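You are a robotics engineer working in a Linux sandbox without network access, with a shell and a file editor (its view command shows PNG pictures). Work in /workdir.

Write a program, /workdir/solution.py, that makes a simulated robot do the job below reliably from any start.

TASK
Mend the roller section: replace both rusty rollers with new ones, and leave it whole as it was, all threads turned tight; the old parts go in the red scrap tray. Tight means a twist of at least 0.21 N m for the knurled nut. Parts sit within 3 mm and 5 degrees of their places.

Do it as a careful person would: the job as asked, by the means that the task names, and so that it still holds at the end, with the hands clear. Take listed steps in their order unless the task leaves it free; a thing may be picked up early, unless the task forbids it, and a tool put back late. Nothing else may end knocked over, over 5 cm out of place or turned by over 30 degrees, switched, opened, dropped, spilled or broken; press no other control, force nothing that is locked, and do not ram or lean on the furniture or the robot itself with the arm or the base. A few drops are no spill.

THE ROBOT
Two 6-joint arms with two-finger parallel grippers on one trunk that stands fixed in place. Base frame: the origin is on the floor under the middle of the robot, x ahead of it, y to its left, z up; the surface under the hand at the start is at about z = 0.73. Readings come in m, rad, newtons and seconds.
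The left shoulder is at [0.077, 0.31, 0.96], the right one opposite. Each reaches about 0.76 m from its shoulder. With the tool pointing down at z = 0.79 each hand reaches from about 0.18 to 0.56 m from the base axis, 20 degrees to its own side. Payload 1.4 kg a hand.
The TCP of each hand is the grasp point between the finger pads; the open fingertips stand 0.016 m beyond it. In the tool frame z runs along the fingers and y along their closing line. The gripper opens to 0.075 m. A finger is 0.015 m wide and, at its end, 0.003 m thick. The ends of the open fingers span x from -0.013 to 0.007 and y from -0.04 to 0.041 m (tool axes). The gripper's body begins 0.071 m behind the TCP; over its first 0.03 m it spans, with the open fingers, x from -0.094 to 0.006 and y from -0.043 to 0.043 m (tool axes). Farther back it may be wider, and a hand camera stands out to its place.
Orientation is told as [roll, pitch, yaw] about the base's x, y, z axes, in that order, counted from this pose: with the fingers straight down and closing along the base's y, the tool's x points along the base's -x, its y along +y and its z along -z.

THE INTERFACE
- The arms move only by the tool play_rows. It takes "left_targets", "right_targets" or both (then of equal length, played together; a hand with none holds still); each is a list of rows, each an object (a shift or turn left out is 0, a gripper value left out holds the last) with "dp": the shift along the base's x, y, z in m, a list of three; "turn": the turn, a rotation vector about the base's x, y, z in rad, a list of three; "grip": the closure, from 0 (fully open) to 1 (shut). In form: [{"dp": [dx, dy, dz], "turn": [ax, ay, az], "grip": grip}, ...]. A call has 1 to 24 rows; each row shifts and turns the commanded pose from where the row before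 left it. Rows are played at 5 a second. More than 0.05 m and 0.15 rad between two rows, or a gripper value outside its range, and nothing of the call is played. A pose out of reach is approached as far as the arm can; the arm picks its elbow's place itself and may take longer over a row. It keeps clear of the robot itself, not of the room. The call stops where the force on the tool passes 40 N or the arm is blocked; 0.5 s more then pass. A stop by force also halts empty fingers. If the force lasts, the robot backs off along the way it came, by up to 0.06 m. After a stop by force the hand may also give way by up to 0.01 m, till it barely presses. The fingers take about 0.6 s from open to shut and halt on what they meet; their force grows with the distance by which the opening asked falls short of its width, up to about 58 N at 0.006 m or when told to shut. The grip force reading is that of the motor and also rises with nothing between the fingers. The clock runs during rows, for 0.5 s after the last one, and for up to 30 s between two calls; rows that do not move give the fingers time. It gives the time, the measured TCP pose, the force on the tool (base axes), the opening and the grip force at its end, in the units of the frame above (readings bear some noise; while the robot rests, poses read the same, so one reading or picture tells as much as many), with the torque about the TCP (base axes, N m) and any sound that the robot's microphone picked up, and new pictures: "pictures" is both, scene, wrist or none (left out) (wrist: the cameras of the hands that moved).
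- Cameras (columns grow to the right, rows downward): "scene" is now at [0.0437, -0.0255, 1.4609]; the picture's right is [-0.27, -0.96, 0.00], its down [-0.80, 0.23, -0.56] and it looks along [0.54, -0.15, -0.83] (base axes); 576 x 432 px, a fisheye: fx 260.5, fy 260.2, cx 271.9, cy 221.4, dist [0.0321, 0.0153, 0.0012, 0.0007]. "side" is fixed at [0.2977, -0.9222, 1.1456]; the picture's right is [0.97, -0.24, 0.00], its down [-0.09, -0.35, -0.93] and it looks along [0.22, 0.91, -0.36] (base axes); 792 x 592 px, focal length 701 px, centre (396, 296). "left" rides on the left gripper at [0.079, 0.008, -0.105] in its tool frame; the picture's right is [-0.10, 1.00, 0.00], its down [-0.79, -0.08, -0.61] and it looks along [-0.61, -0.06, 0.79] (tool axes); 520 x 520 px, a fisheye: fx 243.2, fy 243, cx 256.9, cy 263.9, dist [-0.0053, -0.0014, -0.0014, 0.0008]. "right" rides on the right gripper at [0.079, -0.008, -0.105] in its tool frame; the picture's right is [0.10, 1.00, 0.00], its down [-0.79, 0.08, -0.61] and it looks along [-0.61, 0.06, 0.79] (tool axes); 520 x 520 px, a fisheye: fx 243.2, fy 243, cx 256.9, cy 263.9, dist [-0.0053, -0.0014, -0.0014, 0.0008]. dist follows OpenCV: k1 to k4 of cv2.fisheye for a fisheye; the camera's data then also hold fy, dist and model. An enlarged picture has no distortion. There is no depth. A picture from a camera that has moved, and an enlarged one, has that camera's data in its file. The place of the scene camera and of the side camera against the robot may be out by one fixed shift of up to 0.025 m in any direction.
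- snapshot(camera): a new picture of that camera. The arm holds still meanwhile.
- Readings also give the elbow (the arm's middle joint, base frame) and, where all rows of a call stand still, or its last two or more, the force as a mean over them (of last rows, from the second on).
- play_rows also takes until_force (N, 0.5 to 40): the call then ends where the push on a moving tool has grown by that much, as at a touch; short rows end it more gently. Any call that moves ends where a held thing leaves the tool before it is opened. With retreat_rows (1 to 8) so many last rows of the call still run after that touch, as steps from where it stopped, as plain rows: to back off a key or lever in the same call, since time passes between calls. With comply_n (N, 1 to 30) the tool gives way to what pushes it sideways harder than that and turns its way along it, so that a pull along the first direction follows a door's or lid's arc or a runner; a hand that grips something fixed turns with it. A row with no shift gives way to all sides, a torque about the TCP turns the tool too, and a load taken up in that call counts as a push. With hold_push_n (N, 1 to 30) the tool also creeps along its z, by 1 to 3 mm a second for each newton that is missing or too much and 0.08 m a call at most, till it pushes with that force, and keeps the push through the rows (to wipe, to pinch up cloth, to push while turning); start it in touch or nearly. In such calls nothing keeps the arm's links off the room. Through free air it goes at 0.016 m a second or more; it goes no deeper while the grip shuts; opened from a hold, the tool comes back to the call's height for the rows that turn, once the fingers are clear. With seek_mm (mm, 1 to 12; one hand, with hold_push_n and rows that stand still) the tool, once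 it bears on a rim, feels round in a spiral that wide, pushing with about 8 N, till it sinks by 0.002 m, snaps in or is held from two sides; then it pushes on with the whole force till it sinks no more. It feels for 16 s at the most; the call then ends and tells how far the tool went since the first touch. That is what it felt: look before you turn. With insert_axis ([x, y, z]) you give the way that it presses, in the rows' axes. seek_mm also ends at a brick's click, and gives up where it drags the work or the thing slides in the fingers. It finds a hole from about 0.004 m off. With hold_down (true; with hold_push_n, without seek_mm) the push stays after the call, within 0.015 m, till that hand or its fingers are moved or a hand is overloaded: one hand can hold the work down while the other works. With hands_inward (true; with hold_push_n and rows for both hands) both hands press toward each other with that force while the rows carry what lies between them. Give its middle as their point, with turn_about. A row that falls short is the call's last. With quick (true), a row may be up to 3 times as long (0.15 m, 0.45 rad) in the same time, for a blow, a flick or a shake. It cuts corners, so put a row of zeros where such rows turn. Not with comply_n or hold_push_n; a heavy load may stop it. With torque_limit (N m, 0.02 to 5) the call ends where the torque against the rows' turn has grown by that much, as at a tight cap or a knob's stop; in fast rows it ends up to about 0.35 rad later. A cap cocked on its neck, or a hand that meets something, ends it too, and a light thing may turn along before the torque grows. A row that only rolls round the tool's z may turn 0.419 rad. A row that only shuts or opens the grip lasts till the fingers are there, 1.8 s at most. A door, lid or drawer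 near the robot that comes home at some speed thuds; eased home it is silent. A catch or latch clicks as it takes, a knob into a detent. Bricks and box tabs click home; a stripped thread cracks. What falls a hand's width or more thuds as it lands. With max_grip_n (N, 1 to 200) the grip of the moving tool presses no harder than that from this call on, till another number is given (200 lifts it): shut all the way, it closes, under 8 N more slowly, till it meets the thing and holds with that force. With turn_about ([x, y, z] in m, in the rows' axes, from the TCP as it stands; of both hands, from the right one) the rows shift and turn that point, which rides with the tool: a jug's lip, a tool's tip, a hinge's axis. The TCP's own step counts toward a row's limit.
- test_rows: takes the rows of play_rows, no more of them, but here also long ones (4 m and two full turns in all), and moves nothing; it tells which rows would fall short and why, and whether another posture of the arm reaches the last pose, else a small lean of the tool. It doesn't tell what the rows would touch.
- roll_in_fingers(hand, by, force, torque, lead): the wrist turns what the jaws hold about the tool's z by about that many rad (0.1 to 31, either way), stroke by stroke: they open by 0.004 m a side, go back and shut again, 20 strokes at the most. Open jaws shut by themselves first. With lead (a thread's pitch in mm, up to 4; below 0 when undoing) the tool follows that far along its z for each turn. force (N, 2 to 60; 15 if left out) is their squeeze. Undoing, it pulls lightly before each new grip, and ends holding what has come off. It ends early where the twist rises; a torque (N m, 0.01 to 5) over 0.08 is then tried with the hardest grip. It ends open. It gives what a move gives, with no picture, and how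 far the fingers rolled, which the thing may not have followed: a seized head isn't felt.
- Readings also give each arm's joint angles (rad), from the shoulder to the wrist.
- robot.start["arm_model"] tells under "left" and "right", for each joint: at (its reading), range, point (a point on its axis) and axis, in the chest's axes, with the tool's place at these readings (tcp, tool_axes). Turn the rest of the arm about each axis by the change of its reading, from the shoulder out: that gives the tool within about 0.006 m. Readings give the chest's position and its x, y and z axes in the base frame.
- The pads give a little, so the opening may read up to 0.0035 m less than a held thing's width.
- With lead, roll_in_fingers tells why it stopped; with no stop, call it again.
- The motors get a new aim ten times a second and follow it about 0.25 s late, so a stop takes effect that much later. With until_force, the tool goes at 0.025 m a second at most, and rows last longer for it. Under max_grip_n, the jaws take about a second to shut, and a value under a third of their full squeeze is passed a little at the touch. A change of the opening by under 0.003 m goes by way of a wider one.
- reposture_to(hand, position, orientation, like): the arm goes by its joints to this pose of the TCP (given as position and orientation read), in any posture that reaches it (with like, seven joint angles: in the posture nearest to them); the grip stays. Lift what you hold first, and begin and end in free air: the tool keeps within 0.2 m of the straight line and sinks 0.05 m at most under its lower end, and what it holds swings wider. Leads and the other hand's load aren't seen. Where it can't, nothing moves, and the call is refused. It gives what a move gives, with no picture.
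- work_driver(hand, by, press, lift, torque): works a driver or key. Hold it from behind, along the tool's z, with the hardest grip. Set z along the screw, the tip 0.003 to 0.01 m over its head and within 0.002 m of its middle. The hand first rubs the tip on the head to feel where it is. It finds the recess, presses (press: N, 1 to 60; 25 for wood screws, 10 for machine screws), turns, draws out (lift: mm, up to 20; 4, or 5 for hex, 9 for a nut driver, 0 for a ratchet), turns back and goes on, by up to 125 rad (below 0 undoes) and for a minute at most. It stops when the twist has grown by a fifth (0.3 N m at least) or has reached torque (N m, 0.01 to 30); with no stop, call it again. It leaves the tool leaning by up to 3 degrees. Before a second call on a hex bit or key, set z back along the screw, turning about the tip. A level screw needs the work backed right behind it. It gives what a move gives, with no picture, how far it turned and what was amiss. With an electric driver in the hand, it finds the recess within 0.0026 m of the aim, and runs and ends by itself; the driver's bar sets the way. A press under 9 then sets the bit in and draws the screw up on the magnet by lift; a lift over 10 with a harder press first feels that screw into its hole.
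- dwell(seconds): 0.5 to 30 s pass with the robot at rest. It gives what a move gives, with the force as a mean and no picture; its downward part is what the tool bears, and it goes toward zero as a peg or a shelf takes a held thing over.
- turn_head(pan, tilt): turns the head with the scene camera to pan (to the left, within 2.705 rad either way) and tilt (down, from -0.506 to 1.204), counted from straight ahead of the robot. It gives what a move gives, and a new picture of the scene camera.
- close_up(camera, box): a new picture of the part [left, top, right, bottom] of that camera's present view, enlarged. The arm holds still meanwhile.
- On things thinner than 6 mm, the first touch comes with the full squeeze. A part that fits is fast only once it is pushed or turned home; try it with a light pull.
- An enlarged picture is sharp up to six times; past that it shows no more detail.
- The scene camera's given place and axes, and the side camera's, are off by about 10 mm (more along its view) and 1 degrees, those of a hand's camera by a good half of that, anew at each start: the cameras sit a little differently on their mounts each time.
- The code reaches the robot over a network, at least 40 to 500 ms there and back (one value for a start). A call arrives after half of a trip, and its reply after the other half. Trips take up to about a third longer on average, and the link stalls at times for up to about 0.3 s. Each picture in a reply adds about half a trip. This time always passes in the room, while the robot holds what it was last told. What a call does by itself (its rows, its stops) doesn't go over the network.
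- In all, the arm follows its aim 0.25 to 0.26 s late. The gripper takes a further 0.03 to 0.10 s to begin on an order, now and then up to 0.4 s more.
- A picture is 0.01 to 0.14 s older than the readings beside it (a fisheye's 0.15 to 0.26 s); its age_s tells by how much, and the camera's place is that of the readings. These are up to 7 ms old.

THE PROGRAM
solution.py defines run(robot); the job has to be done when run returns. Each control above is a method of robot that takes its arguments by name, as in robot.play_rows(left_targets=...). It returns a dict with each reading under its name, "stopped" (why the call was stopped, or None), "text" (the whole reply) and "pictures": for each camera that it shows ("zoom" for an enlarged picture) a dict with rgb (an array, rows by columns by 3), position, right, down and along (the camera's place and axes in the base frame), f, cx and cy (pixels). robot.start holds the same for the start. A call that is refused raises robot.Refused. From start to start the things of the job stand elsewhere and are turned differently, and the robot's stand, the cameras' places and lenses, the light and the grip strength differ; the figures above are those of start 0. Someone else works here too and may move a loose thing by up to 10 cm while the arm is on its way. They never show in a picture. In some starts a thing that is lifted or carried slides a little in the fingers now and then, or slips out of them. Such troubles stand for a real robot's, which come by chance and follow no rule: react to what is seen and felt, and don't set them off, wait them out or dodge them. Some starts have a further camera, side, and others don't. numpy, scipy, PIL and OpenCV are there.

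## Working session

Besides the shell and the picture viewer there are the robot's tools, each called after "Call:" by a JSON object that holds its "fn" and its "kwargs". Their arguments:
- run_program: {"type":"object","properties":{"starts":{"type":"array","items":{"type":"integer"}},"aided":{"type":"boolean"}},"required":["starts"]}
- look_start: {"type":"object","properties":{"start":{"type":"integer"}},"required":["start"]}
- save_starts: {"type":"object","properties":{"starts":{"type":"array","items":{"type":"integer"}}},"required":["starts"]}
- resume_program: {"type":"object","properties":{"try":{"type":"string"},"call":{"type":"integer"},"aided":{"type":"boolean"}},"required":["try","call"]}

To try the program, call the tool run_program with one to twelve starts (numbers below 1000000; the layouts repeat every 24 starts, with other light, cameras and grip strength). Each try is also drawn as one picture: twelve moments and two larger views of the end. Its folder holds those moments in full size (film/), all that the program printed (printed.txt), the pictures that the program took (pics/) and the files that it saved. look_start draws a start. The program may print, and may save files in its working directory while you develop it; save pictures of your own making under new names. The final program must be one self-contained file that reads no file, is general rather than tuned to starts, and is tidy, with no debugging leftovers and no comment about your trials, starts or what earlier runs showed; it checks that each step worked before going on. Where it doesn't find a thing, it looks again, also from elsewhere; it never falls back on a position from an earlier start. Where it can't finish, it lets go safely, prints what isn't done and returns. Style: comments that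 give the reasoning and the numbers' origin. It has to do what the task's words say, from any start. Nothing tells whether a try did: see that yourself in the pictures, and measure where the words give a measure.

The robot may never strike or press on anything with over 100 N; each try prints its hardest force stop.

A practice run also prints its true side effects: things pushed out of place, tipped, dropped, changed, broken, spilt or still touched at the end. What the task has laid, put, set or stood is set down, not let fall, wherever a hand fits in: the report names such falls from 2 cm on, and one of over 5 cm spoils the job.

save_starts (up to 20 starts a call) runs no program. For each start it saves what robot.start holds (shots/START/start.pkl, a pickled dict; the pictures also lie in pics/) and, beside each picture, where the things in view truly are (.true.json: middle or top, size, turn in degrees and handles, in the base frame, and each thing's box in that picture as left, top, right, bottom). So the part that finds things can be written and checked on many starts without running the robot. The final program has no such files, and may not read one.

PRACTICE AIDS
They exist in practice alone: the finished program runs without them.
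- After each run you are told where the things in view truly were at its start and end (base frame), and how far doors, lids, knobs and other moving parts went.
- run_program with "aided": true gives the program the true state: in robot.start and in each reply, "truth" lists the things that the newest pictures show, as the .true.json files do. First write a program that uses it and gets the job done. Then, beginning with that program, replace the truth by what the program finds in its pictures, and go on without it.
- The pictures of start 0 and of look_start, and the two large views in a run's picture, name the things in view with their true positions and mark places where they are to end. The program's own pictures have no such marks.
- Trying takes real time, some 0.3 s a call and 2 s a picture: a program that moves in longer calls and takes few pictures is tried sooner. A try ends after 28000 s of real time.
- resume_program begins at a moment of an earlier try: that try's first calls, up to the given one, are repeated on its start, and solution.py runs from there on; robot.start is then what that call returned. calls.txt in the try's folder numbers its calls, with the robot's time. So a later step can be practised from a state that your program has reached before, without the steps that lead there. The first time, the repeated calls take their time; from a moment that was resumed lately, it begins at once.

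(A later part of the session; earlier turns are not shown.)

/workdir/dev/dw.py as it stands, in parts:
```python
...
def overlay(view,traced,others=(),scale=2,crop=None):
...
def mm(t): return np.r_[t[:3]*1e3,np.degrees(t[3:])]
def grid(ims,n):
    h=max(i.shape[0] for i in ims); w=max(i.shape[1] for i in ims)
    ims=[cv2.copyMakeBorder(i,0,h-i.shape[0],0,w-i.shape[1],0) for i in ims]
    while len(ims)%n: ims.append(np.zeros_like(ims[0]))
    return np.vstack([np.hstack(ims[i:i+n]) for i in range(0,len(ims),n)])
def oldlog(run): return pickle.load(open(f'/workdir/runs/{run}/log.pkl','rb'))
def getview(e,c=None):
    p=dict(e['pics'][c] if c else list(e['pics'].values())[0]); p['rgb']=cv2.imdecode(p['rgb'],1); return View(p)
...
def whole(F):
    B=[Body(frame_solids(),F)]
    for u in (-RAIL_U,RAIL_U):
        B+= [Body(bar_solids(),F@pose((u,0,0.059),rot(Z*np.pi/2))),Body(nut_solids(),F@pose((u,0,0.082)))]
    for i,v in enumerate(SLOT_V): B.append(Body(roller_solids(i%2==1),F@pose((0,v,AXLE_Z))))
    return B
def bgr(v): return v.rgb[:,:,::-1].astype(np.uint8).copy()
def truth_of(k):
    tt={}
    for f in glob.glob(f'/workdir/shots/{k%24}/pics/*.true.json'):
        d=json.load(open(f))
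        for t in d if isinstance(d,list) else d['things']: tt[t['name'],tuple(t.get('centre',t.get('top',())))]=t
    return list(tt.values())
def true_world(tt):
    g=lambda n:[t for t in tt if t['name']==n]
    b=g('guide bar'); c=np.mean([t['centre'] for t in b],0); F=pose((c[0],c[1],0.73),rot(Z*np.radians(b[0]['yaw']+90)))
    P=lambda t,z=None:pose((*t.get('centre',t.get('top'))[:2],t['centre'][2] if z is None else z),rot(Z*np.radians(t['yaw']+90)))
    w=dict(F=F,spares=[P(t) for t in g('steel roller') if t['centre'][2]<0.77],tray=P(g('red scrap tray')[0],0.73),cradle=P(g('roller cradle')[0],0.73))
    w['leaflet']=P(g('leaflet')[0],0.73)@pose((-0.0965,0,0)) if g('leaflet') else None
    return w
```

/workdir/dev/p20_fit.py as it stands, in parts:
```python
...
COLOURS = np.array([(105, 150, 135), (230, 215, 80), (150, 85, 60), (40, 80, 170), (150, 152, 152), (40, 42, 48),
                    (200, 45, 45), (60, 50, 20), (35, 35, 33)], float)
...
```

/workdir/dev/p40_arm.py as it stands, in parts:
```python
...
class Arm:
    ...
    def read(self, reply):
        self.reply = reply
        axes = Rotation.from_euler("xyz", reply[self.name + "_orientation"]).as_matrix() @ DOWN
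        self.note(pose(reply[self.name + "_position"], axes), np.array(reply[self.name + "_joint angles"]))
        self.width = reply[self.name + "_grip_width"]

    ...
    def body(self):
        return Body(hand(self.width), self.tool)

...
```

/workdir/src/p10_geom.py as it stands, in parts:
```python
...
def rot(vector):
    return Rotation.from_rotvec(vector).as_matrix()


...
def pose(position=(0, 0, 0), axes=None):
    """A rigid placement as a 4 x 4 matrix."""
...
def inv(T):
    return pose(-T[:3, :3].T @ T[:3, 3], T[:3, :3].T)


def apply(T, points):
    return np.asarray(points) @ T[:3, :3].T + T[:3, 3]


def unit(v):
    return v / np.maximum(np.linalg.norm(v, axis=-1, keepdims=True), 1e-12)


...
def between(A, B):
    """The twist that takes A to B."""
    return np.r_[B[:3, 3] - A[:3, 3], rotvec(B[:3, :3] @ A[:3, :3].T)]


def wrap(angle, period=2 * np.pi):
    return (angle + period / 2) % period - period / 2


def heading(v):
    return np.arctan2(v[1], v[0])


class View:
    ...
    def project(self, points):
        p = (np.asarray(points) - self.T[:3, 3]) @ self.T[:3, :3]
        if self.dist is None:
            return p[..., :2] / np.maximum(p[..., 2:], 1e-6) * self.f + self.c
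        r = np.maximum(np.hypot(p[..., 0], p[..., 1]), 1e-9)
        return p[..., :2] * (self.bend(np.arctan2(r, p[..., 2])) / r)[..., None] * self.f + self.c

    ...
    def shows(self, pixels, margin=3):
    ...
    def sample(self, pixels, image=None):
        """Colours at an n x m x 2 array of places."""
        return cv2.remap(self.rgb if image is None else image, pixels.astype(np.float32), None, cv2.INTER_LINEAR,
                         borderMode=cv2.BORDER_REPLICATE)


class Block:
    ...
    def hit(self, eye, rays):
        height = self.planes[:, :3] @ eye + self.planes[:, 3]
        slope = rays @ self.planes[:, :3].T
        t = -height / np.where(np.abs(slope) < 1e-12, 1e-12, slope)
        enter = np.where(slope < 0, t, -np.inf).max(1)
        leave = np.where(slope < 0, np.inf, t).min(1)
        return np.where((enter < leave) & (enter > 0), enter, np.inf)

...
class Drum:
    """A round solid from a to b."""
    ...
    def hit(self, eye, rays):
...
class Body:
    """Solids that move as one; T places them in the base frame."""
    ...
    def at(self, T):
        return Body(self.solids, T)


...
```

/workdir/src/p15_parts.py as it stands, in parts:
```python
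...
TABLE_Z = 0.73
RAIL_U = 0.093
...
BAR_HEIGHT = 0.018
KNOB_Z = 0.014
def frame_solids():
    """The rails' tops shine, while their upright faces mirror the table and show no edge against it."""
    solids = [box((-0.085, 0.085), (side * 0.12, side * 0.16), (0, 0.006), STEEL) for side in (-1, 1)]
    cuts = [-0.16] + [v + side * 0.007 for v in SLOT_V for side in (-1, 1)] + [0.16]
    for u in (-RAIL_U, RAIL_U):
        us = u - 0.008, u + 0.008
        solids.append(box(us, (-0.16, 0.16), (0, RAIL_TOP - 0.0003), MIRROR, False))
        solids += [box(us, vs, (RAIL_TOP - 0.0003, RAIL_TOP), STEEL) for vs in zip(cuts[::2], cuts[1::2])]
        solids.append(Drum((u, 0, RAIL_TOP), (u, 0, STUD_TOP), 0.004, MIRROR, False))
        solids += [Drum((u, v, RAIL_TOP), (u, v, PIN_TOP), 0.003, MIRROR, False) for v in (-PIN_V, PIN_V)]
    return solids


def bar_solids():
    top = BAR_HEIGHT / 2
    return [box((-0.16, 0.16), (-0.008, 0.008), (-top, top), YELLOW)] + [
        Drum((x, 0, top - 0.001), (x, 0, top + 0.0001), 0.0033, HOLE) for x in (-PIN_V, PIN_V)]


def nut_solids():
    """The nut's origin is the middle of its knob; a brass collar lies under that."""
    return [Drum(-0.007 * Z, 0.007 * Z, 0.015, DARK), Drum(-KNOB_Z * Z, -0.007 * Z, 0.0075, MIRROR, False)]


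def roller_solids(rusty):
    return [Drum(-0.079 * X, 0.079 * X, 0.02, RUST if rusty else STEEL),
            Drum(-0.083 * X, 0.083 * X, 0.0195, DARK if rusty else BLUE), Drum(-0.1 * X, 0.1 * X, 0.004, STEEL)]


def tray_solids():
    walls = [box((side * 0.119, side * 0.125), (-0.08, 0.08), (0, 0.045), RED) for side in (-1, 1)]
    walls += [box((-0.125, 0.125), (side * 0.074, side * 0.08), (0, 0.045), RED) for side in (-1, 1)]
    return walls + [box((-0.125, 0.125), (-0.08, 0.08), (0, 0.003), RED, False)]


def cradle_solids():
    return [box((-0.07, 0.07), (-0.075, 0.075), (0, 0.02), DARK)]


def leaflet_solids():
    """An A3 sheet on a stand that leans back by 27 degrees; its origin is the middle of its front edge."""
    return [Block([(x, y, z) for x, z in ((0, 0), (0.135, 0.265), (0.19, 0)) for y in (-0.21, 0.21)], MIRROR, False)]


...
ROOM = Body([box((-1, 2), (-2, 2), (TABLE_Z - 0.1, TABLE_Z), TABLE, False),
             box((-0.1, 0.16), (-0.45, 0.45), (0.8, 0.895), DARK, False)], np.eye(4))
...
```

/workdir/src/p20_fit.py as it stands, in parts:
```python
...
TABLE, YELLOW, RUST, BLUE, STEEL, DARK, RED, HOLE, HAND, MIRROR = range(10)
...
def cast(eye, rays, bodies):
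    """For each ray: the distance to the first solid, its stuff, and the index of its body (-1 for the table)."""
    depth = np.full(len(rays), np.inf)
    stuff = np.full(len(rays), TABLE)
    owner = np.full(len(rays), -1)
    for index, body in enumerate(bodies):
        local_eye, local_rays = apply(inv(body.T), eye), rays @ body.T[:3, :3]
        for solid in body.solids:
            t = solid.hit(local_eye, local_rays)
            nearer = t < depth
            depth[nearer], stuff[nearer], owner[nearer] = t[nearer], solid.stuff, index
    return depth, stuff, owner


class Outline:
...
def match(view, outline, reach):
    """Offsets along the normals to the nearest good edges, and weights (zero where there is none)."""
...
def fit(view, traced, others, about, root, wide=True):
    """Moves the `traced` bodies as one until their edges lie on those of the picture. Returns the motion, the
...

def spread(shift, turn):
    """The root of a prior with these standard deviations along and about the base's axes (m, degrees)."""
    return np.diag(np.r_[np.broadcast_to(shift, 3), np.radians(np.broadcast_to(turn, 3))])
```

```bash
cd /workdir; python3 - <<'E'
s=open('src/p15_parts.py').read()
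s=s.replace("(side * 0.12, side * 0.16), (0, 0.006)","(side * 0.1215, side * 0.16), (0, 0.004)").replace("Drum(-0.083 * X, 0.083 * X","Drum(-0.0825 * X, 0.0825 * X")
open('src/p15_parts.py','w').write(s)
s=open('src/p20_fit.py').read()
s=s.replace('''        local_eye, local_rays = apply(inv(body.T), eye), rays @ body.T[:3, :3]
        for solid in body.solids:
            t = solid.hit(local_eye, local_rays)
            nearer = t < depth
            depth[nearer], stuff[nearer], owner[nearer] = t[nearer], solid.stuff, index
''','''        local_eye, local_rays = apply(inv(body.T), eye), rays @ body.T[:3, :3]
        ends = (np.array([body.low - 1e-4, body.high + 1e-4])[:, None] - local_eye) / (local_rays + 1e-12)
        near = np.flatnonzero(ends.min(0).max(1) < ends.max(0).min(1))
        for solid in body.solids if len(near) else ():
            t = solid.hit(local_eye, local_rays[near])
            first = t < depth[near]
            depth[near[first]], stuff[near[first]], owner[near[first]] = t[first], solid.stuff, index
''')
s=s.replace('''def spread(shift, turn):
    """The root of a prior with these standard deviations along and about the base's axes (m, degrees)."""
    return np.diag(np.r_[np.broadcast_to(shift, 3), np.radians(np.broadcast_to(turn, 3))])''','''def spread(shift, turn, T=np.eye(4)):
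    """The root of a prior with these standard deviations along and about the axes of T (m, degrees)."""
    sizes = np.r_[np.broadcast_to(shift, 3), np.radians(np.broadcast_to(turn, 3))]
    return np.kron(np.eye(2), T[:3, :3]) * sizes''')
open('src/p20_fit.py','w').write(s)
E
cat > src/p25_find.py <<'E'


def colour_classes(view):
    """For each stuff, how much each pixel looks like it (0 to 1). Colours are taken against the green mat's,
    which cancels the camera's cast and exposure; the bounds are the ranges that the stuffs then cover."""
    log = np.log(view.rgb + 8)
    red, blue, light = log[..., 0] - log[..., 1], log[..., 2] - log[..., 1], log.mean(-1)
    mat = (red < -0.08) & (blue < 0.08) & (blue > -0.3) & (light > 4.2)
    if mat.sum() < 500:
        return {stuff: np.zeros_like(red) for stuff in (TABLE, YELLOW, RUST, BLUE, STEEL, DARK, RED)}
    counts, reds, blues = np.histogram2d(red[mat], blue[mat], 24, ((-0.5, -0.02), (-0.36, 0.12)))
    i, j = np.unravel_index(cv2.blur(counts, (3, 3)).argmax(), counts.shape)
    mat &= (np.abs(red - reds[i] - 0.01) < 0.05) & (np.abs(blue - blues[j] - 0.01) < 0.05)
    red, blue, light = (a - np.median(a[mat]) for a in (red, blue, light))

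    def within(a, low, high):
        return np.clip(0.5 + np.minimum(a - low, high - a) / 0.05, 0, 1)

    return {TABLE: within(red, -0.09, 0.09) * within(blue, -0.09, 0.08),
            YELLOW: within(red, 0.14, 0.47) * within(blue, -9, -0.13),
            RUST: within(red, 0.46, 0.8) * within(blue, -0.5, -0.06),
            BLUE: within(red, -9, 0.05) * within(blue, 0.22, 9),
            STEEL: within(red, 0.08, 0.42) * within(blue, -0.15, 0.2) * within(light + 4 * (0.1 - blue), -0.25, 9),
            DARK: within(red, 0.05, 0.33) * within(blue, 0.07, 0.3) * within(light, -9, -0.12),
            RED: within(red, 0.75, 9) * within(blue, -0.3, 0.3)}


class TopView:
    """A square of the level z as the views show it, later views over earlier ones. Each stuff's map runs from -1
    (not that) to 1, and is 0 where the level is out of sight or behind one of the `known` bodies."""

    def __init__(self, views, z, centre, half, known=()):
        self.cell, self.z = max(0.002, half / 180), z
        steps = np.arange(-half, half, self.cell)
        self.points = np.stack(np.broadcast_arrays(centre[0] + steps, centre[1] + steps[:, None], z), -1)
        self.maps = {}
        for view in views:
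            pixels = view.project(self.points)
            seen = view.shows(pixels) & ((self.points - view.T[:3, 3]) @ view.T[:3, 2] > 0.01)
            for stuff, image in colour_classes(view).items():
                self.maps[stuff] = np.where(seen, 2 * view.sample(pixels, image) - 1, self.maps.get(stuff, 0))
        eye = views[0].T[:3, 3]
        hidden = cast(eye, unit(self.points.reshape(-1, 3) - eye), known)[2].reshape(self.points.shape[:2]) >= 0
        hidden = cv2.dilate(hidden.astype(np.uint8), np.ones((3, 3))) > 0
        self.maps = {stuff: np.where(hidden, 0, m).astype(np.float32) for stuff, m in self.maps.items()}

    def matches(self, pattern, turns, count):
        """The best few places for a pattern of (stuff, weight, xs, ys) rectangles, as (score, pose)."""
        size = int(max(np.hypot(np.abs(xs).max(), np.abs(ys).max()) for _, _, xs, ys in pattern) / self.cell) + 2
        gx, gy = np.meshgrid(*[np.arange(-size, size + 1) * self.cell] * 2)
        scores = []
        for yaw in turns:
            x, y = gx * np.cos(yaw) + gy * np.sin(yaw), gy * np.cos(yaw) - gx * np.sin(yaw)
            kernels = {}
            for stuff, weight, xs, ys in pattern:
                inside = (x >= min(xs)) & (x <= max(xs)) & (y >= min(ys)) & (y <= max(ys))
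                kernels[stuff] = kernels.get(stuff, 0) + weight * inside / max(inside.sum(), 1)
            scores.append(sum(cv2.filter2D(self.maps[stuff], -1, kernel, borderType=cv2.BORDER_CONSTANT)
                              for stuff, kernel in kernels.items()))
        score, best = np.max(scores, 0), np.argmax(scores, 0)
        found = []
        for _ in range(count):
            i = np.unravel_index(score.argmax(), score.shape)
            T = pose(self.points[i], rot(Z * turns[best[i]]))
            found.append((score[i], T))
            score[np.all(np.abs(apply(inv(T), self.points)[..., :2]) < (0.6 * size * self.cell, 0.03), -1)] = -9
        return found


def patch(stuff, x, y, gap):
    """A rectangle of one stuff with half sizes x and y, and other stuff around it from `gap` on."""
    return [(stuff, 0.6, (-x, x), (-y, y))] + [
        part for s in (-1, 1) for part in ((stuff, -0.12, (-x, x), (s * (y + gap), s * (y + gap + 0.012))),
                                           (stuff, -0.08, (s * (x + gap), s * (x + gap + 0.02)), (-y, y)))]


HALF_TURN = np.radians(np.arange(0, 180, 4))
FRAME_PATTERN = [(RUST, 0.3, (-0.07, 0.07), (-0.125, 0.125))] + [
    part for u in (-RAIL_U, RAIL_U) for part in ((YELLOW, 0.5, (u - 0.008, u + 0.008), (-0.16, 0.16)),
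                                                 (YELLOW, -0.1, (u - 0.01, u + 0.01), (0.165, 0.2)),
                                                 (YELLOW, -0.1, (u - 0.01, u + 0.01), (-0.2, -0.165)))]
LEAFLET_PATTERN = [(TABLE, -0.4, (0, 0.03), (-0.21, 0.21)), (TABLE, 0.3, (-0.025, 0), (-0.21, 0.21)),
                   (TABLE, 0.15, (0, 0.03), (0.22, 0.26)), (TABLE, 0.15, (0, 0.03), (-0.26, -0.22))]


class Kind:
    """A sort of thing: its solids, its origin's height when it lies on the table, the level and pattern by which
    a top view shows it, and how far (m, degrees; in its own axes) it may be from such a match."""

    def __init__(self, name, solids, rest, level, pattern, doubt, turns=HALF_TURN):
        self.name, self.solids, self.rest, self.level = name, solids, rest, level
        self.pattern, self.doubt, self.turns = pattern, doubt, turns


ROLLER_DOUBT = (0.007, 0.004, 0.005), (0, 3, 3)
NUT = Kind("nut", nut_solids(), KNOB_Z, 0.016, patch(DARK, 0.011, 0.011, 0.013), ((0.004, 0.004, 0.002), (1, 1, 0)), [0.0])
BAR = Kind("bar", bar_solids(), BAR_HEIGHT / 2, 0.014, patch(YELLOW, 0.158, 0.008, 0.012),
           ((0.007, 0.004, 0.002), (0.5, 0.5, 2)))
OLD_ROLLER = Kind("rusty roller", roller_solids(True), 0.02, 0.024, patch(RUST, 0.078, 0.018, 0.006), ROLLER_DOUBT)
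NEW_ROLLER = Kind("new roller", roller_solids(False), 0.02, 0.026, patch(STEEL, 0.076, 0.015, 0.009) + [
    (BLUE, 0.1, (s * 0.072, s * 0.098), (-0.018, 0.018)) for s in (-1, 1)], ROLLER_DOUBT)
TRAY = Kind("scrap tray", tray_solids(), 0, 0.025, patch(RED, 0.125, 0.08, 0.012), ((0.008, 0.008, 0.002), (0.5, 0.5, 3)))
CRADLE = Kind("cradle", cradle_solids(), 0, 0.014, patch(DARK, 0.07, 0.075, 0.008), ((0.007, 0.007, 0.002), (0.5, 0.5, 4)))


class Thing(Body):
    def __init__(self, kind, T):
        super().__init__(kind.solids, T)
        self.kind = kind


def colour_share(view, thing, others):
    """The share of what the view should show of a thing that has its main colour; 0 if it shows too little."""
    solid = thing.solids[0]
    inside = thing.low + np.random.default_rng(0).random((400, 3)) * (thing.high - thing.low)
    points = apply(thing.T, inside)
    pixels = view.project(points)
    _, stuff, owner = cast(view.T[:3, 3], unit(points - view.T[:3, 3]), [thing, *others])
    pixels = pixels[(owner == 0) & (stuff == solid.stuff) & view.shows(pixels)]
    return view.sample(pixels[None], colour_classes(view)[solid.stuff]).mean() if len(pixels) > 25 else 0.0


def refine(view, thing, others, root=None):
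    """The thing's pose fitted to the view near where it is believed to be, or None if it isn't there."""
    root = spread(*thing.kind.doubt, thing.T) if root is None else root
    motion, share, _ = fit(view, [thing], others, thing.T[:3, 3], root)
    T = motion @ thing.T
    colour = colour_share(view, thing.at(T), others) if share else 0
    refine.last = share, colour
    return T if share > 0.4 and colour > 0.45 else None


def hunt(views, kind, known, centre, half):
    """The things of a kind that the views show around a place, apart from the `known` bodies; best first."""
    found = []
    for score, T in TopView(views, TABLE_Z + kind.level, centre, half, known).matches(kind.pattern, kind.turns, 3):
        T[2, 3] = TABLE_Z + kind.rest
        hunt.log.append((round(float(score), 2),))
        for view in reversed(views) if score > 0.2 else ():
            if view.shows(view.project(T[:3, 3]), 30):
                fitted = refine(view, Thing(kind, T), [*known, *found])
                hunt.log[-1] += tuple(np.round(refine.last, 2).tolist())
                if fitted is not None:
                    found.append(Thing(kind, fitted))
                    break
    return found
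hunt.log = []
E
cat > tmp/b.py <<'E'
exec(open('dev/dw.py').read())
for run in sorted(glob.glob('runs/009_*')):
    D=oldlog(run[5:]); w=true_world(truth_of(int(run.split('start')[1]))); Ft=w['F']
    vs=[getview(e) for e in D['log'] if e['pics']]
    t=time.time()
    sc,F=TopView(vs[:1],0.79,(0.45,0),0.6).matches(FRAME_PATTERN,HALF_TURN-np.pi/2,1)[0]; F[2,3]=0.73
    v=vs[0]; T0=v.T.copy()
    for s in ((0.012,1.0),(0.004,0.4)):
        mo,share,_=fit(v,whole(F),[],v.T[:3,3],spread(*s)); v.T=inv(mo)@v.T
    for z in vs[1:]: z.T=v.T@inv(T0)@z.T
    C=F@inv(Ft)
    print(run[9:],round(sc,2),round(share,2),mm(between(Ft,F))[[0,1,5]],round(time.time()-t,1))
    known=whole(F)+[Body(ROOM.solids[1:],np.eye(4))]
    for kind,tr in ((TRAY,[w['tray']]),(NEW_ROLLER,w['spares']),(CRADLE,[w['cradle']])):
        t=time.time(); hunt.log=[]
        f=hunt(vs,kind,known,F[:3,3],0.65); known+=f
        out=[]
        for th in f:
            T=min(tr,key=lambda T:np.linalg.norm((C@T-th.T)[:3,3])); d=mm(between(C@T,th.T)); d[5]=wrap(d[5],180) ; out.append(np.r_[d[:3],np.degrees(wrap(heading(th.T[:3,0])-heading((C@T)[:3,0]),np.pi))].round(0))
        print('   ',kind.name,len(f),'/',len(tr),*out,hunt.log,round(time.time()-t,1))
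    yaw=heading(F[:3,0])
    sc,Lf=TopView(vs,0.73,apply(F,(0.2,0,0)),0.4,known).matches(LEAFLET_PATTERN,yaw+np.radians(np.arange(-20,21,2)),1)[0]
    print('    leaflet',round(sc,2),(inv(F)@Lf)[:2,3],None if w['leaflet'] is None else mm(between(C@w['leaflet'],Lf)))
E
time python3 tmp/b.py
```

```text
start10 0.91 0.83 [11.   7.5  1. ] 2.5
    scrap tray 1 / 1 [ 2. -2. -3. -0.] [(0.54, 0.79, 0.65), (0.35, 0.02, 0.34, 0.07, 0.62), (0.31, 0.38, 0.35, 0.28, 0.53)] 1.8
    new roller 1 / 2 [-0.  0. -2. -1.] [(0.7, 0.85, 0.77), (0.58, 0.31, 0.68, 0.32, 0.63, 0.34, 0.7), (0.47, 0.35, 0.75, 0.25, 0.86)] 4.1
    cradle 1 / 1 [-1. -2. -0. -0.] [(0.71, 0.51, 0.81), (0.53, 0.16, 0.15, 0.11, 0.77), (0.34, 0.18, 0.0, 0.14, 0.6)] 2.5
    leaflet 0.81 [ 0.22 -0.04] [ 5.97 -0.79  0.    0.    0.   -2.  ]
start13 0.95 0.85 [ 15.   -26.67  -2.  ] 2.4
    scrap tray 1 / 1 [ 1. -5. -4. -0.] [(0.98, 0.75, 1.0), (0.6, 0.0, 0.0, 0.14, 0.94), (0.59, 0.39, 0.99, 0.21, 0.92)] 1.9
    new roller 2 / 2 [ 4.  2. -9. -0.] [-6. -1. -4. -0.] [(0.84, 0.86, 0.89), (0.78, 0.44, 0.57), (0.54, 0.21, 1.0)] 3.8
    cradle 2 / 1 [-1. -7. -1. -1.] [436. 270.   0.   8.] [(0.71, 0.93, 0.89), (0.49, 0.47, 0.99), (0.44, 0.2, 0.35, 0.17, 0.27)] 2.5
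    leaflet 0.66 [0.15 0.06] [19.31 -9.49  0.    0.    0.    6.  ]
start14 1.17 0.73 [ 1.67 -3.33 -2.  ] 2.3
    scrap tray 2 / 1 [-1. -3. -3. -0.] [-2.  1.  1.  0.] [(0.97, 0.48, 1.0), (0.61, 0.0, 0.0, 0.1, 0.9), (0.59, 0.41, 1.0)] 1.6
    new roller 2 / 2 [ 3.  2. -9.  0.] [-0. -1. -3.  1.] [(0.88, 0.81, 0.89), (0.75, 0.84, 0.84), (0.46, 0.2, 0.57, 0.21, 0.78)] 3.9
    cradle 3 / 1 [-1. -2. -0.  0.] [-4. -8.  0. 90.] [454. 268.   1. -18.] [(0.72, 0.63, 0.94), (0.5, 0.57, 0.89), (0.46, 0.47, 0.91)] 2.5
    leaflet 0.97 [ 0.2  -0.13] [-3.36 -8.22  0.    0.    0.    0.  ]
start16 0.01 0.03 [-645. -560.  -58.] 2.3
    scrap tray 1 / 1 [907. 369.   1.  57.] [(0.66, 0.86, 1.0), (0.57, 0.19, 0.23, 0.02, 0.07), (0.45, 0.06, 0.44, 0.09, 0.15)] 1.8
    new roller 0 / 2 [(0.65, 0.29, 0.0), (0.5, 0.16, 0.0), (0.44, 0.04, 0.93, 0.06, 0.0)] 3.9
    cradle 0 / 1 [(0.2, 0.52, 0.0, 0.15, 0.0), (0.2,), (0.19,)] 2.3
    leaflet 0.34 [0.27 0.37] None
start18 0.81 0.71 [11.67 33.33 -2.  ] 2.3
    scrap tray 1 / 1 [ 2.  2. -0.  1.] [(0.76, 0.28, 0.8, 0.55, 0.67), (0.42, 0.05, 0.61, 0.07, 0.46), (0.37, 0.01, 0.53, 0.2, 0.41)] 1.9
    new roller 2 / 2 [ 3.  4. -3.  1.] [-4.  0.  1.  1.] [(0.9, 0.88, 0.91), (0.77, 0.88, 0.8), (0.49, 0.26, 0.71, 0.32, 0.88)] 3.8
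    cradle 1 / 1 [-1.  3. -0.  0.] [(0.93, 0.91, 0.97), (0.56, 0.28, 0.2, 0.28, 0.06, 0.21, 0.78), (0.41, 0.15, 0.72, 0.09, 0.7, 0.25, 0.64)] 2.6
    leaflet 0.9 [ 0.18 -0.05] None
start19 1.08 0.74 [ 21.67 -13.33   2.  ] 2.3
    scrap tray 1 / 1 [ 1. -6. -0. -0.] [(0.87, 0.78, 1.0), (0.63, 0.0, 0.0, 0.0, 0.0), (0.62, 0.0, 0.0, 0.34, 0.95)] 1.6
    new roller 2 / 2 [  6.  -2. -11.  -1.] [ 3. -3. -3. -1.] [(0.9, 0.94, 0.9), (0.87, 0.76, 0.8), (0.47, 0.29, 0.8, 0.26, 0.8)] 3.8
    cradle 2 / 1 [ 10. -13.   0.  89.] [274. 314.   0. -22.] [(0.58, 0.72, 0.92), (0.43, 0.46, 1.0), (0.42, 0.09, 0.56, 0.25, 0.35)] 2.4
    leaflet 0.96 [0.23 0.01] [  2.28 -10.48   0.     0.     0.     1.  ]
start20 0.82 0.79 [-1.67 -0.   -2.  ] 2.3
    scrap tray 2 / 1 [-1.  2. -0.  0.] [-1.  4.  1.  0.] [(0.96, 0.42, 1.0), (0.61, 0.46, 1.0), (0.6, 0.05, 0.65, 0.0, 0.0)] 1.6
    new roller 2 / 2 [ 5.  0. -7.  0.] [-1. -2. -3.  0.] [(0.83, 0.81, 0.88), (0.65, 0.88, 0.67), (0.49, 0.2, 0.59, 0.17, 0.8)] 3.9
    cradle 2 / 1 [-1. -1. -0.  0.] [318. 335.   0. -22.] [(0.87, 0.65, 0.93), (0.53, 0.29, 0.84, 0.03, 0.7, 0.2, 0.7), (0.44, 0.46, 0.97)] 2.6
    leaflet 0.98 [0.22 0.02] None
start21 1.06 0.83 [13.83 25.67  1.  ] 2.3
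    scrap tray 1 / 1 [ 3. -1. -0.  0.] [(0.92, 0.49, 1.0), (0.63, 0.0, 0.0, 0.0, 0.0), (0.6, 0.0, 0.0, 0.22, 0.89)] 1.5
    new roller 2 / 2 [  5.   5. -12.   3.] [ 1.  1. -3.  0.] [(0.79, 0.4, 0.79), (0.67, 0.82, 0.86), (0.58, 0.26, 0.67, 0.25, 0.65, 0.29, 0.69)] 3.9
    cradle 1 / 1 [-1. -0. -0. -0.] [(0.59, 0.79, 0.87), (0.47, 0.17, 0.64, 0.19, 0.71), (0.47,)] 2.4
    leaflet 0.95 [ 0.24 -0.01] None
start4 0.89 0.8 [15.    3.33  2.  ] 2.3
    scrap tray 1 / 1 [-2. -8. -1. -0.] [(0.86, 0.72, 1.0), (0.62, 0.0, 0.0, 0.0, 0.0), (0.6, 0.0, 0.0, 0.34, 0.99)] 1.5
    new roller 2 / 2 [ 2. -1. -3.  0.] [ 1. -1. -4. -0.] [(0.91, 0.86, 0.9), (0.82, 0.79, 0.81), (0.53, 0.32, 0.66, 0.24, 0.67, 0.2, 0.69)] 3.9
    cradle 1 / 1 [ 1. -7. -0. -1.] [(0.87, 0.7, 0.93), (0.53, 0.13, 0.79, 0.33, 0.74), (0.46, 0.28, 0.39, 0.12, 0.57, 0.24, 0.75)] 2.6
    leaflet 0.8 [ 0.18 -0.  ] None
start5 1.02 0.83 [-8.33 16.67 -2.  ] 2.3
    scrap tray 2 / 1 [ 1.  4. -0.  1.] [0. 6. 2. 1.] [(0.96, 0.45, 1.0), (0.62, 0.0, 0.0, 0.0, 0.0), (0.59, 0.45, 1.0)] 1.6
    new roller 2 / 2 [  5.  -1. -10.   1.] [-1. -0. -1. -0.] [(0.88, 0.83, 0.78), (0.79, 0.87, 0.8), (0.5, 0.27, 0.67, 0.32, 0.62)] 3.8
    cradle 3 / 1 [-2. -1. -0.  0.] [ -9.   1.   0. -90.] [374. 354.   0. -28.] [(0.69, 0.7, 0.9), (0.49, 0.69, 0.85), (0.46, 0.44, 0.98)] 2.4
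    leaflet 0.95 [ 0.23 -0.09] None
start6 1.03 0.76 [21.67 -3.33  2.  ] 2.2
    scrap tray 2 / 1 [-2. -6. -2. -1.] [ 1. -5. -1. -0.] [(0.94, 0.72, 1.0), (0.61, 0.66, 1.0), (0.61, 0.0, 0.0, 0.15, 0.88)] 1.5
    new roller 2 / 2 [ 2. -3. -8. -0.] [-1. -3. -3. -0.] [(0.86, 0.84, 0.88), (0.82, 0.78, 0.82), (0.49, 0.21, 0.61, 0.17, 0.8)] 3.7
    cradle 2 / 1 [ -3. -11.   0.  -0.] [244. 321.   1.  -3.] [(0.66, 0.71, 0.94), (0.42, 0.42, 0.94), (0.41, 0.25, 0.61, 0.24, 0.59, 0.0, 0.0)] 2.4
    leaflet 0.97 [ 0.22 -0.03] None
start7 0.68 0.67 [ 1.67 -3.33  2.  ] 2.2
    scrap tray 2 / 1 [-2. -5. -4. -1.] [-3. -4. -2. -0.] [(0.98, 0.76, 1.0), (0.61, 0.65, 0.99), (0.58, 0.0, 0.0, 0.06, 0.87)] 1.6
    new roller 2 / 2 [  4.  -2. -11.  -1.] [-0. -3. -2.  0.] [(0.82, 0.5, 0.74), (0.78, 0.81, 0.85), (0.45,)] 3.5
    cradle 2 / 1 [-2. -9. -0.  1.] [295. 321.   2.  12.] [(0.7, 0.81, 0.94), (0.47, 0.21, 0.73, 0.22, 0.72, 0.29, 0.71), (0.41, 0.49, 0.96)] 2.5
    leaflet 0.77 [ 0.18 -0.1 ] [ 7.07 -9.73  0.    0.    0.   -2.  ]
real	2m16.163s
user	2m27.004s
sys	0m5.426s
```

```bash
cd /workdir; cat > tmp/b.py <<'E'
exec(open('dev/dw.py').read())
ims=[]
for k,i in ((16,0),(10,3)):
    v=[getview(e) for e in oldlog(f'009_start{k}')['log'] if e['pics']][i]
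    c=colour_classes(v); im=sum(c[s][...,None]*COLOURS[s][::-1] for s in c)
    ims+=[bgr(v),np.clip(im,0,255).astype(np.uint8)]
cv2.imwrite('tmp/g1.png',grid(ims,2))
for run in sorted(glob.glob('runs/009_*')):
    v=[getview(e) for e in oldlog(run[5:])['log'] if e['pics']][0]; F=true_world(truth_of(int(run.split('start')[1])))['F']
    c=np.median(v.sample(v.project(apply(F,[[(u,w,0) for u in np.linspace(-0.1,0.2,9) for w in (-0.21,-0.47)]])))[0],0); l=np.log(c+8); print(run[9:],c,l[0]-l[1],l[2]-l[1])
E
python3 tmp/b.py | cut -c1-80
```

```text
start10 [132.6  162.17 158.37] -0.19087887 -0.022582531
start13 [112.91 127.67 114.57] -0.11515808 -0.101509094
start14 [104.4  139.35 134.59] -0.27076817 -0.032886505
start16 [113.14 170.06 181.84] -0.38519573 0.0640564
start18 [149.   193.5  193.25] -0.24953651 -0.001229763
start19 [125.88 142.94 142.07] -0.119946 -0.005800724
start20 [120.88 155.64 147.95] -0.23874426 -0.04811573
start21 [111.1  150.17 149.28] -0.2837305 -0.0056471825
start4 [134.64 141.39 135.83] -0.046260357 -0.037905216
start5 [117.16 152.75 146.68] -0.25021505 -0.03849125
start6 [120.57 135.37 130.67] -0.10896921 -0.033339024
start7 [129.8  168.89 165.25] -0.24971008 -0.020762444
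```

View /workdir/tmp/g1.png

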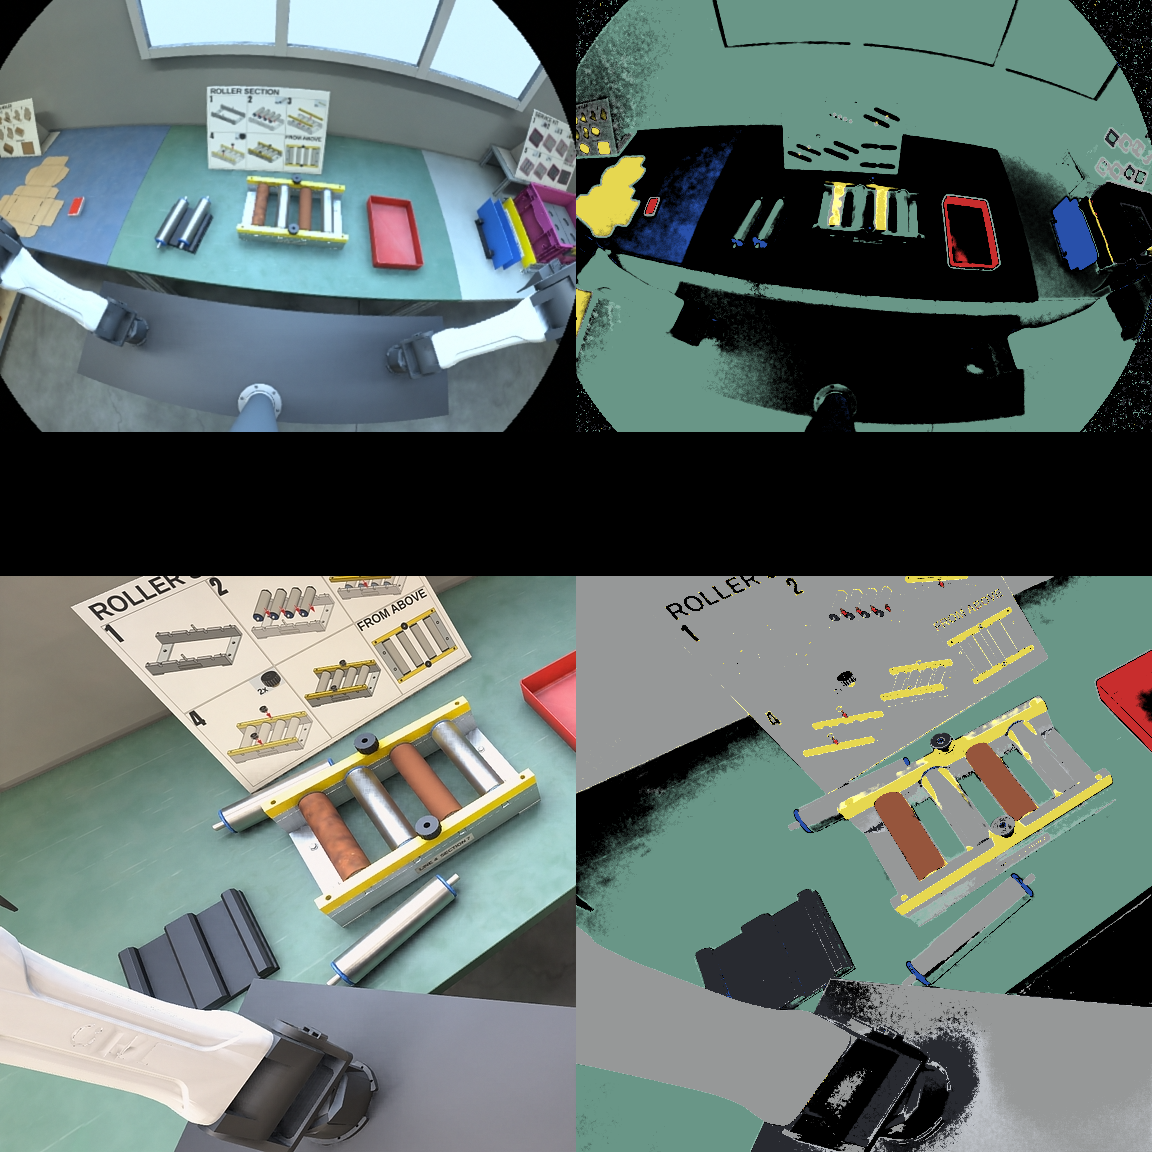

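```bash
cd /workdir; python3 - <<'E'
s=open('src/p25_find.py').read()
a=s.index('def colour_classes'); b=s.index('    def within')
s=s[:a]+'''def colour_classes(view):
    """For each stuff, how much each pixel looks like it (0 to 1). Colours are taken against the green mat's,
    which cancels the camera's cast and exposure; the bounds are the ranges that the stuffs then cover."""
    log = np.log(view.rgb + 8)
    image = np.dstack([log[..., 0] - log[..., 1], log[..., 2] - log[..., 1], log.mean(-1)])
    # The mat is the greenest of the colours that cover much of the table in front of the robot.
    zone = np.mgrid[0.15:0.8:0.008, -0.7:0.8:0.008, TABLE_Z:1].reshape(3, -1).T
    pixels = view.project(zone)
    seen = view.sample(pixels[None], image)[0][view.shows(pixels) & ((zone - view.T[:3, 3]) @ view.T[:3, 2] > 0)]
    seen = np.vstack([seen[seen[:, 2] > 4.2], (-0.23, -0.03, 4.9)])
    counts, reds, blues = np.histogram2d(*seen.T[:2], (32, 20), ((-0.54, 0.1), (-0.2, 0.2)))
    counts = cv2.blur(counts, (3, 3))
    peaks = np.argwhere((counts == cv2.dilate(counts, np.ones((5, 5)))) & (counts >= 0.2 * counts.max()))
    i, j = min(peaks, key=sum)
    mat = seen[np.abs(seen[:, :2] - (reds[i] + 0.01, blues[j] + 0.01)).max(1) < 0.05]
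    red, blue, light = np.moveaxis(image - np.median(mat, 0).astype(np.float32), -1, 0)

'''+s[b:]
s=s.replace("RED: within(red, 0.75, 9) * within(blue, -0.3, 0.3)}","RED: within(red - 2 * np.clip(-blue, -0.1, 0.1), 0.72, 9) * within(blue, -0.3, 0.3)}")
a=s.index('def hunt')
s=s[:a]+'''def hunt(views, kind, known, centre, half):
    """Where the views show a thing of this kind around a place, apart from the `known` bodies: the best
    candidate and whether its edges bore it out, or None."""
    top = TopView(views, TABLE_Z + kind.level, centre, half, known)
    candidates = []
    for score, T in top.matches(kind.pattern, kind.turns, 3):
        T[2, 3] = TABLE_Z + kind.rest
        showing = [view for view in views if view.shows(view.project(T[:3, 3]), 5)]
        if score > 0.2 and showing:
            view = max(showing, key=lambda v: v.f[0] * v.shows(v.project(apply(T, kind.solids[0].corners))).mean())
            fitted = refine(view, Thing(kind, T), known)
            hunt.log.append((round(float(score), 2), *np.round(refine.last, 2).tolist()))
            if fitted is not None:
                return fitted, True
            candidates += [(T, False)] * bool(score > 0.45)
    return candidates[0] if candidates else None
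hunt.log = []
'''
s=s.replace('''    (BLUE, 0.1, (s * 0.072, s * 0.098), (-0.018, 0.018)) for s in (-1, 1)], ROLLER_DOUBT)''','''    (BLUE, 0.2, (s * 0.072, s * 0.098), (-0.018, 0.018)) for s in (-1, 1)] + [(BLUE, -0.4, (-0.06, 0.06), (-0.015, 0.015))], ROLLER_DOUBT)''')
s=s.replace('''(stuff, -0.12, (-x, x)''','''(stuff, -0.18, (-x, x)''').replace("[(stuff, 0.6, (-x, x), (-y, y))]","[(stuff, 0.5, (-x, x), (-y, y))]").replace("(stuff, -0.08, (s * (x + gap)","(stuff, -0.07, (s * (x + gap)")
s=s.replace("max(0.002, half / 180)","max(0.002, half / 140)")
open('src/p25_find.py','w').write(s)
E
cat > tmp/b.py <<'E'
exec(open('dev/dw.py').read())
for run in sorted(glob.glob('runs/009_*')):
    D=oldlog(run[5:]); w=true_world(truth_of(int(run.split('start')[1]))); Ft=w['F']
    vs=[getview(e) for e in D['log'] if e['pics']]
    t=time.time()
    sc,F=TopView(vs[:1],0.79,(0.45,0),0.6).matches(FRAME_PATTERN,HALF_TURN-np.pi/2,1)[0]; F[2,3]=0.73
    v=vs[0]; T0=v.T.copy()
    for s in ((0.012,1.0),(0.004,0.4)):
        mo,share,_=fit(v,whole(F),[],v.T[:3,3],spread(*s)); v.T=inv(mo)@v.T
    for z in vs[1:]: z.T=v.T@inv(T0)@z.T
    C=F@inv(Ft)
    known=whole(F)+[Body(ROOM.solids[1:],np.eye(4))]
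    yaw=heading(F[:3,0])
    s2,Lf=TopView(vs,0.73,apply(F,(0.2,0,0)),0.35,known).matches(LEAFLET_PATTERN,yaw+np.radians(np.arange(-20,21,2)),1)[0]
    known.append(Body(leaflet_solids(),Lf))
    print(run[9:],round(sc,2),round(share,2),'leaflet',round(s2,2),None if w['leaflet'] is None else mm(between(C@w['leaflet'],Lf))[[0,1,5]])
    for kind,tr in ((TRAY,[w['tray']]),(NEW_ROLLER,w['spares']),(NEW_ROLLER,w['spares']),(CRADLE,[w['cradle']])):
        hunt.log=[]
        f=hunt(vs,kind,known,F[:3,3],0.62)
        if f is None: print('   ',kind.name,'NONE',hunt.log); continue
        th=Thing(kind,f[0]); known.append(th)
        T=min(tr,key=lambda T:np.linalg.norm((C@T-th.T)[:3,3])); d=mm(between(C@T,th.T))
        print('   ',kind.name,f[1],np.r_[d[:3],np.degrees(wrap(heading(th.T[:3,0])-heading((C@T)[:3,0]),np.pi))].round(0),hunt.log)
    print('   t',round(time.time()-t,1))
E
time python3 tmp/b.py
```

```text
start10 0.9 0.83 leaflet 0.82 [ 5.97 -2.18 -2.  ]
    scrap tray True [ 2. -2. -3. -0.] [(0.96, 0.79, 0.99)]
    new roller True [-1.  0. -1. -1.] [(0.95, 0.82, 0.77)]
    new roller False [ 555. -145.    0.    8.] [(0.81, 0.19, 0.76), (0.67, 0.27, 0.81), (0.65, 0.0, 0.0)]
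    cradle True [-1. -2. -0.  0.] [(0.75, 0.51, 0.81)]
   t 10.3
start13 0.95 0.85 leaflet 0.65 [ 18.48 -11.71   6.  ]
    scrap tray True [ 1. -6. -4. -0.] [(0.97, 0.76, 1.0)]
    new roller True [ 4.  1. -8. -0.] [(1.17, 0.81, 0.91)]
    new roller True [-5.  0. -6. -0.] [(1.05, 0.47, 0.58)]
    cradle True [-1. -7. -1. -1.] [(0.74, 0.94, 0.89)]
   t 10.1
start14 1.15 0.73 leaflet 0.82 [-3.63 -2.38  0.  ]
    scrap tray True [-1. -3. -4. -0.] [(0.95, 0.49, 1.0)]
    new roller True [ 2.  1. -8.  0.] [(1.22, 0.71, 0.92)]
    new roller True [-0. -1. -3.  1.] [(1.06, 0.83, 0.84)]
    cradle True [-0. -2. -0. -0.] [(0.75, 0.74, 0.93)]
   t 10.2
start16 0.73 0.75 leaflet 0.81 None
    scrap tray False [ 2. -3.  0.  2.] [(1.0, 0.36, 0.98), (0.56, 0.08, 0.9), (0.52, 0.1, 0.91)]
    new roller True [ 3.  5. -8.  1.] [(1.21, 0.77, 0.91)]
    new roller True [ 4.  9. -9. -1.] [(1.15, 0.65, 0.76)]
    cradle True [-3.  2. -1.  0.] [(0.56, 0.9, 0.82)]
   t 10.5
start18 0.8 0.76 leaflet 0.9 None
    scrap tray True [-5. -3. -2. -1.] [(1.0, 0.47, 0.98)]
    new roller True [ 2. -3. -3.  0.] [(1.26, 0.83, 0.9)]
    new roller True [-0. -1. -2. -0.] [(1.08, 0.87, 0.8)]
    cradle True [ 0. -2.  0. -0.] [(0.93, 0.77, 0.94)]
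   t 10.0
start19 1.05 0.74 leaflet 0.95 [ 3.95 -9.64  1.  ]
    scrap tray True [ 1. -7. -0. -1.] [(0.77, 0.78, 0.99)]
    new roller True [  7.  -2. -11.  -1.] [(1.29, 0.85, 0.91)]
    new roller True [ 2. -3. -3. -1.] [(1.25, 0.78, 0.81)]
    cradle True [  6. -15.   0.  89.] [(0.59, 0.68, 0.89)]
   t 10.1
start20 0.8 0.8 leaflet 0.97 None
    scrap tray True [-1.  3. -0.  0.] [(0.94, 0.44, 1.0)]
    new roller True [ 6.  1. -8.  0.] [(1.3, 0.79, 0.88)]
    new roller True [-1. -2. -2.  0.] [(0.98, 0.89, 0.68)]
    cradle True [-1. -1. -0.  0.] [(0.89, 0.65, 0.93)]
   t 10.1
start21 1.04 0.83 leaflet 0.93 None
    scrap tray True [ 3. -1. -0.  0.] [(0.91, 0.48, 1.0)]
    new roller True [ 1.  2. -4.  0.] [(1.18, 0.88, 0.86)]
    new roller True [  3.   4. -12.  -1.] [(1.1, 0.42, 0.79)]
    cradle True [-1. -0. -1. -0.] [(0.62, 0.77, 0.84)]
   t 10.0
start4 0.87 0.8 leaflet 0.8 None
    scrap tray True [-1. -8. -1. -1.] [(0.79, 0.74, 1.0)]
    new roller True [ 2. -1. -3.  0.] [(1.26, 0.77, 0.9)]
    new roller True [ 1. -1. -3. -0.] [(1.18, 0.79, 0.82)]
    cradle True [-6. -3.  0. 89.] [(0.86, 0.66, 0.9)]
   t 10.2
start5 1.02 0.83 leaflet 0.94 None
    scrap tray True [ 1.  4. -0.  1.] [(0.91, 0.46, 1.0)]
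    new roller True [  4.   2. -11.   2.] [(1.26, 0.53, 0.73)]
    new roller True [-1. -0. -1.  1.] [(1.1, 0.88, 0.82)]
    cradle True [-2. -1. -0.  0.] [(0.72, 0.7, 0.87)]
   t 10.4
start6 1.01 0.76 leaflet 0.97 None
    scrap tray True [-2. -6. -2. -0.] [(0.87, 0.74, 1.0)]
    new roller True [ 2. -3. -8. -0.] [(1.26, 0.84, 0.91)]
    new roller True [-2. -3. -3. -0.] [(1.14, 0.81, 0.84)]
    cradle True [ -3. -11.  -0.  -1.] [(0.68, 0.6, 0.9)]
   t 10.1
start7 0.66 0.65 leaflet 0.77 [ 6.35 -5.8  -2.  ]
    scrap tray False [ 2. -3.  0. -2.] [(0.99, 0.28, 0.99), (0.54, 0.08, 0.93), (0.54, 0.06, 0.92)]
    new roller True [-2. -1. -2.  1.] [(1.17, 0.38, 0.82), (1.1, 0.8, 0.89)]
    new roller False [13.  1. -8. -2.] [(1.17, 0.38, 0.82), (0.65, 0.0, 0.0), (0.62, 0.04, 0.81)]
    cradle True [-2. -0.  0.  1.] [(0.77, 0.6, 0.94)]
   t 10.7
real	2m3.362s
user	2m1.455s
sys	0m2.508s
```

```bash
cd /workdir; cat > tmp/b.py <<'E'
exec(open('dev/dw.py').read())
ims=[]
for k in (7,20):
    D=oldlog(f'009_start{k}'); w=true_world(truth_of(k)); vs=[getview(e) for e in D['log'] if e['pics']]
    v=vs[1]; th=Thing(TRAY,w['tray'])
    for s in ((0.02,1),(0.004,0.5)):
        mo,sh,_=fit(v,[th],[],th.T[:3,3],spread(*s)); th.T=mo@th.T
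    c=v.project(th.T[:3,3]).astype(int); print(sh)
    ims.append(overlay(v,[th],scale=3,crop=(max(0,c[0]-110),max(0,c[1]-120),c[0]+110,c[1]+110)))
cv2.imwrite('tmp/g1.png',grid(ims,2))
E
python3 tmp/b.py
```

```text
0.8112244897959183
0.8804347826086957
```

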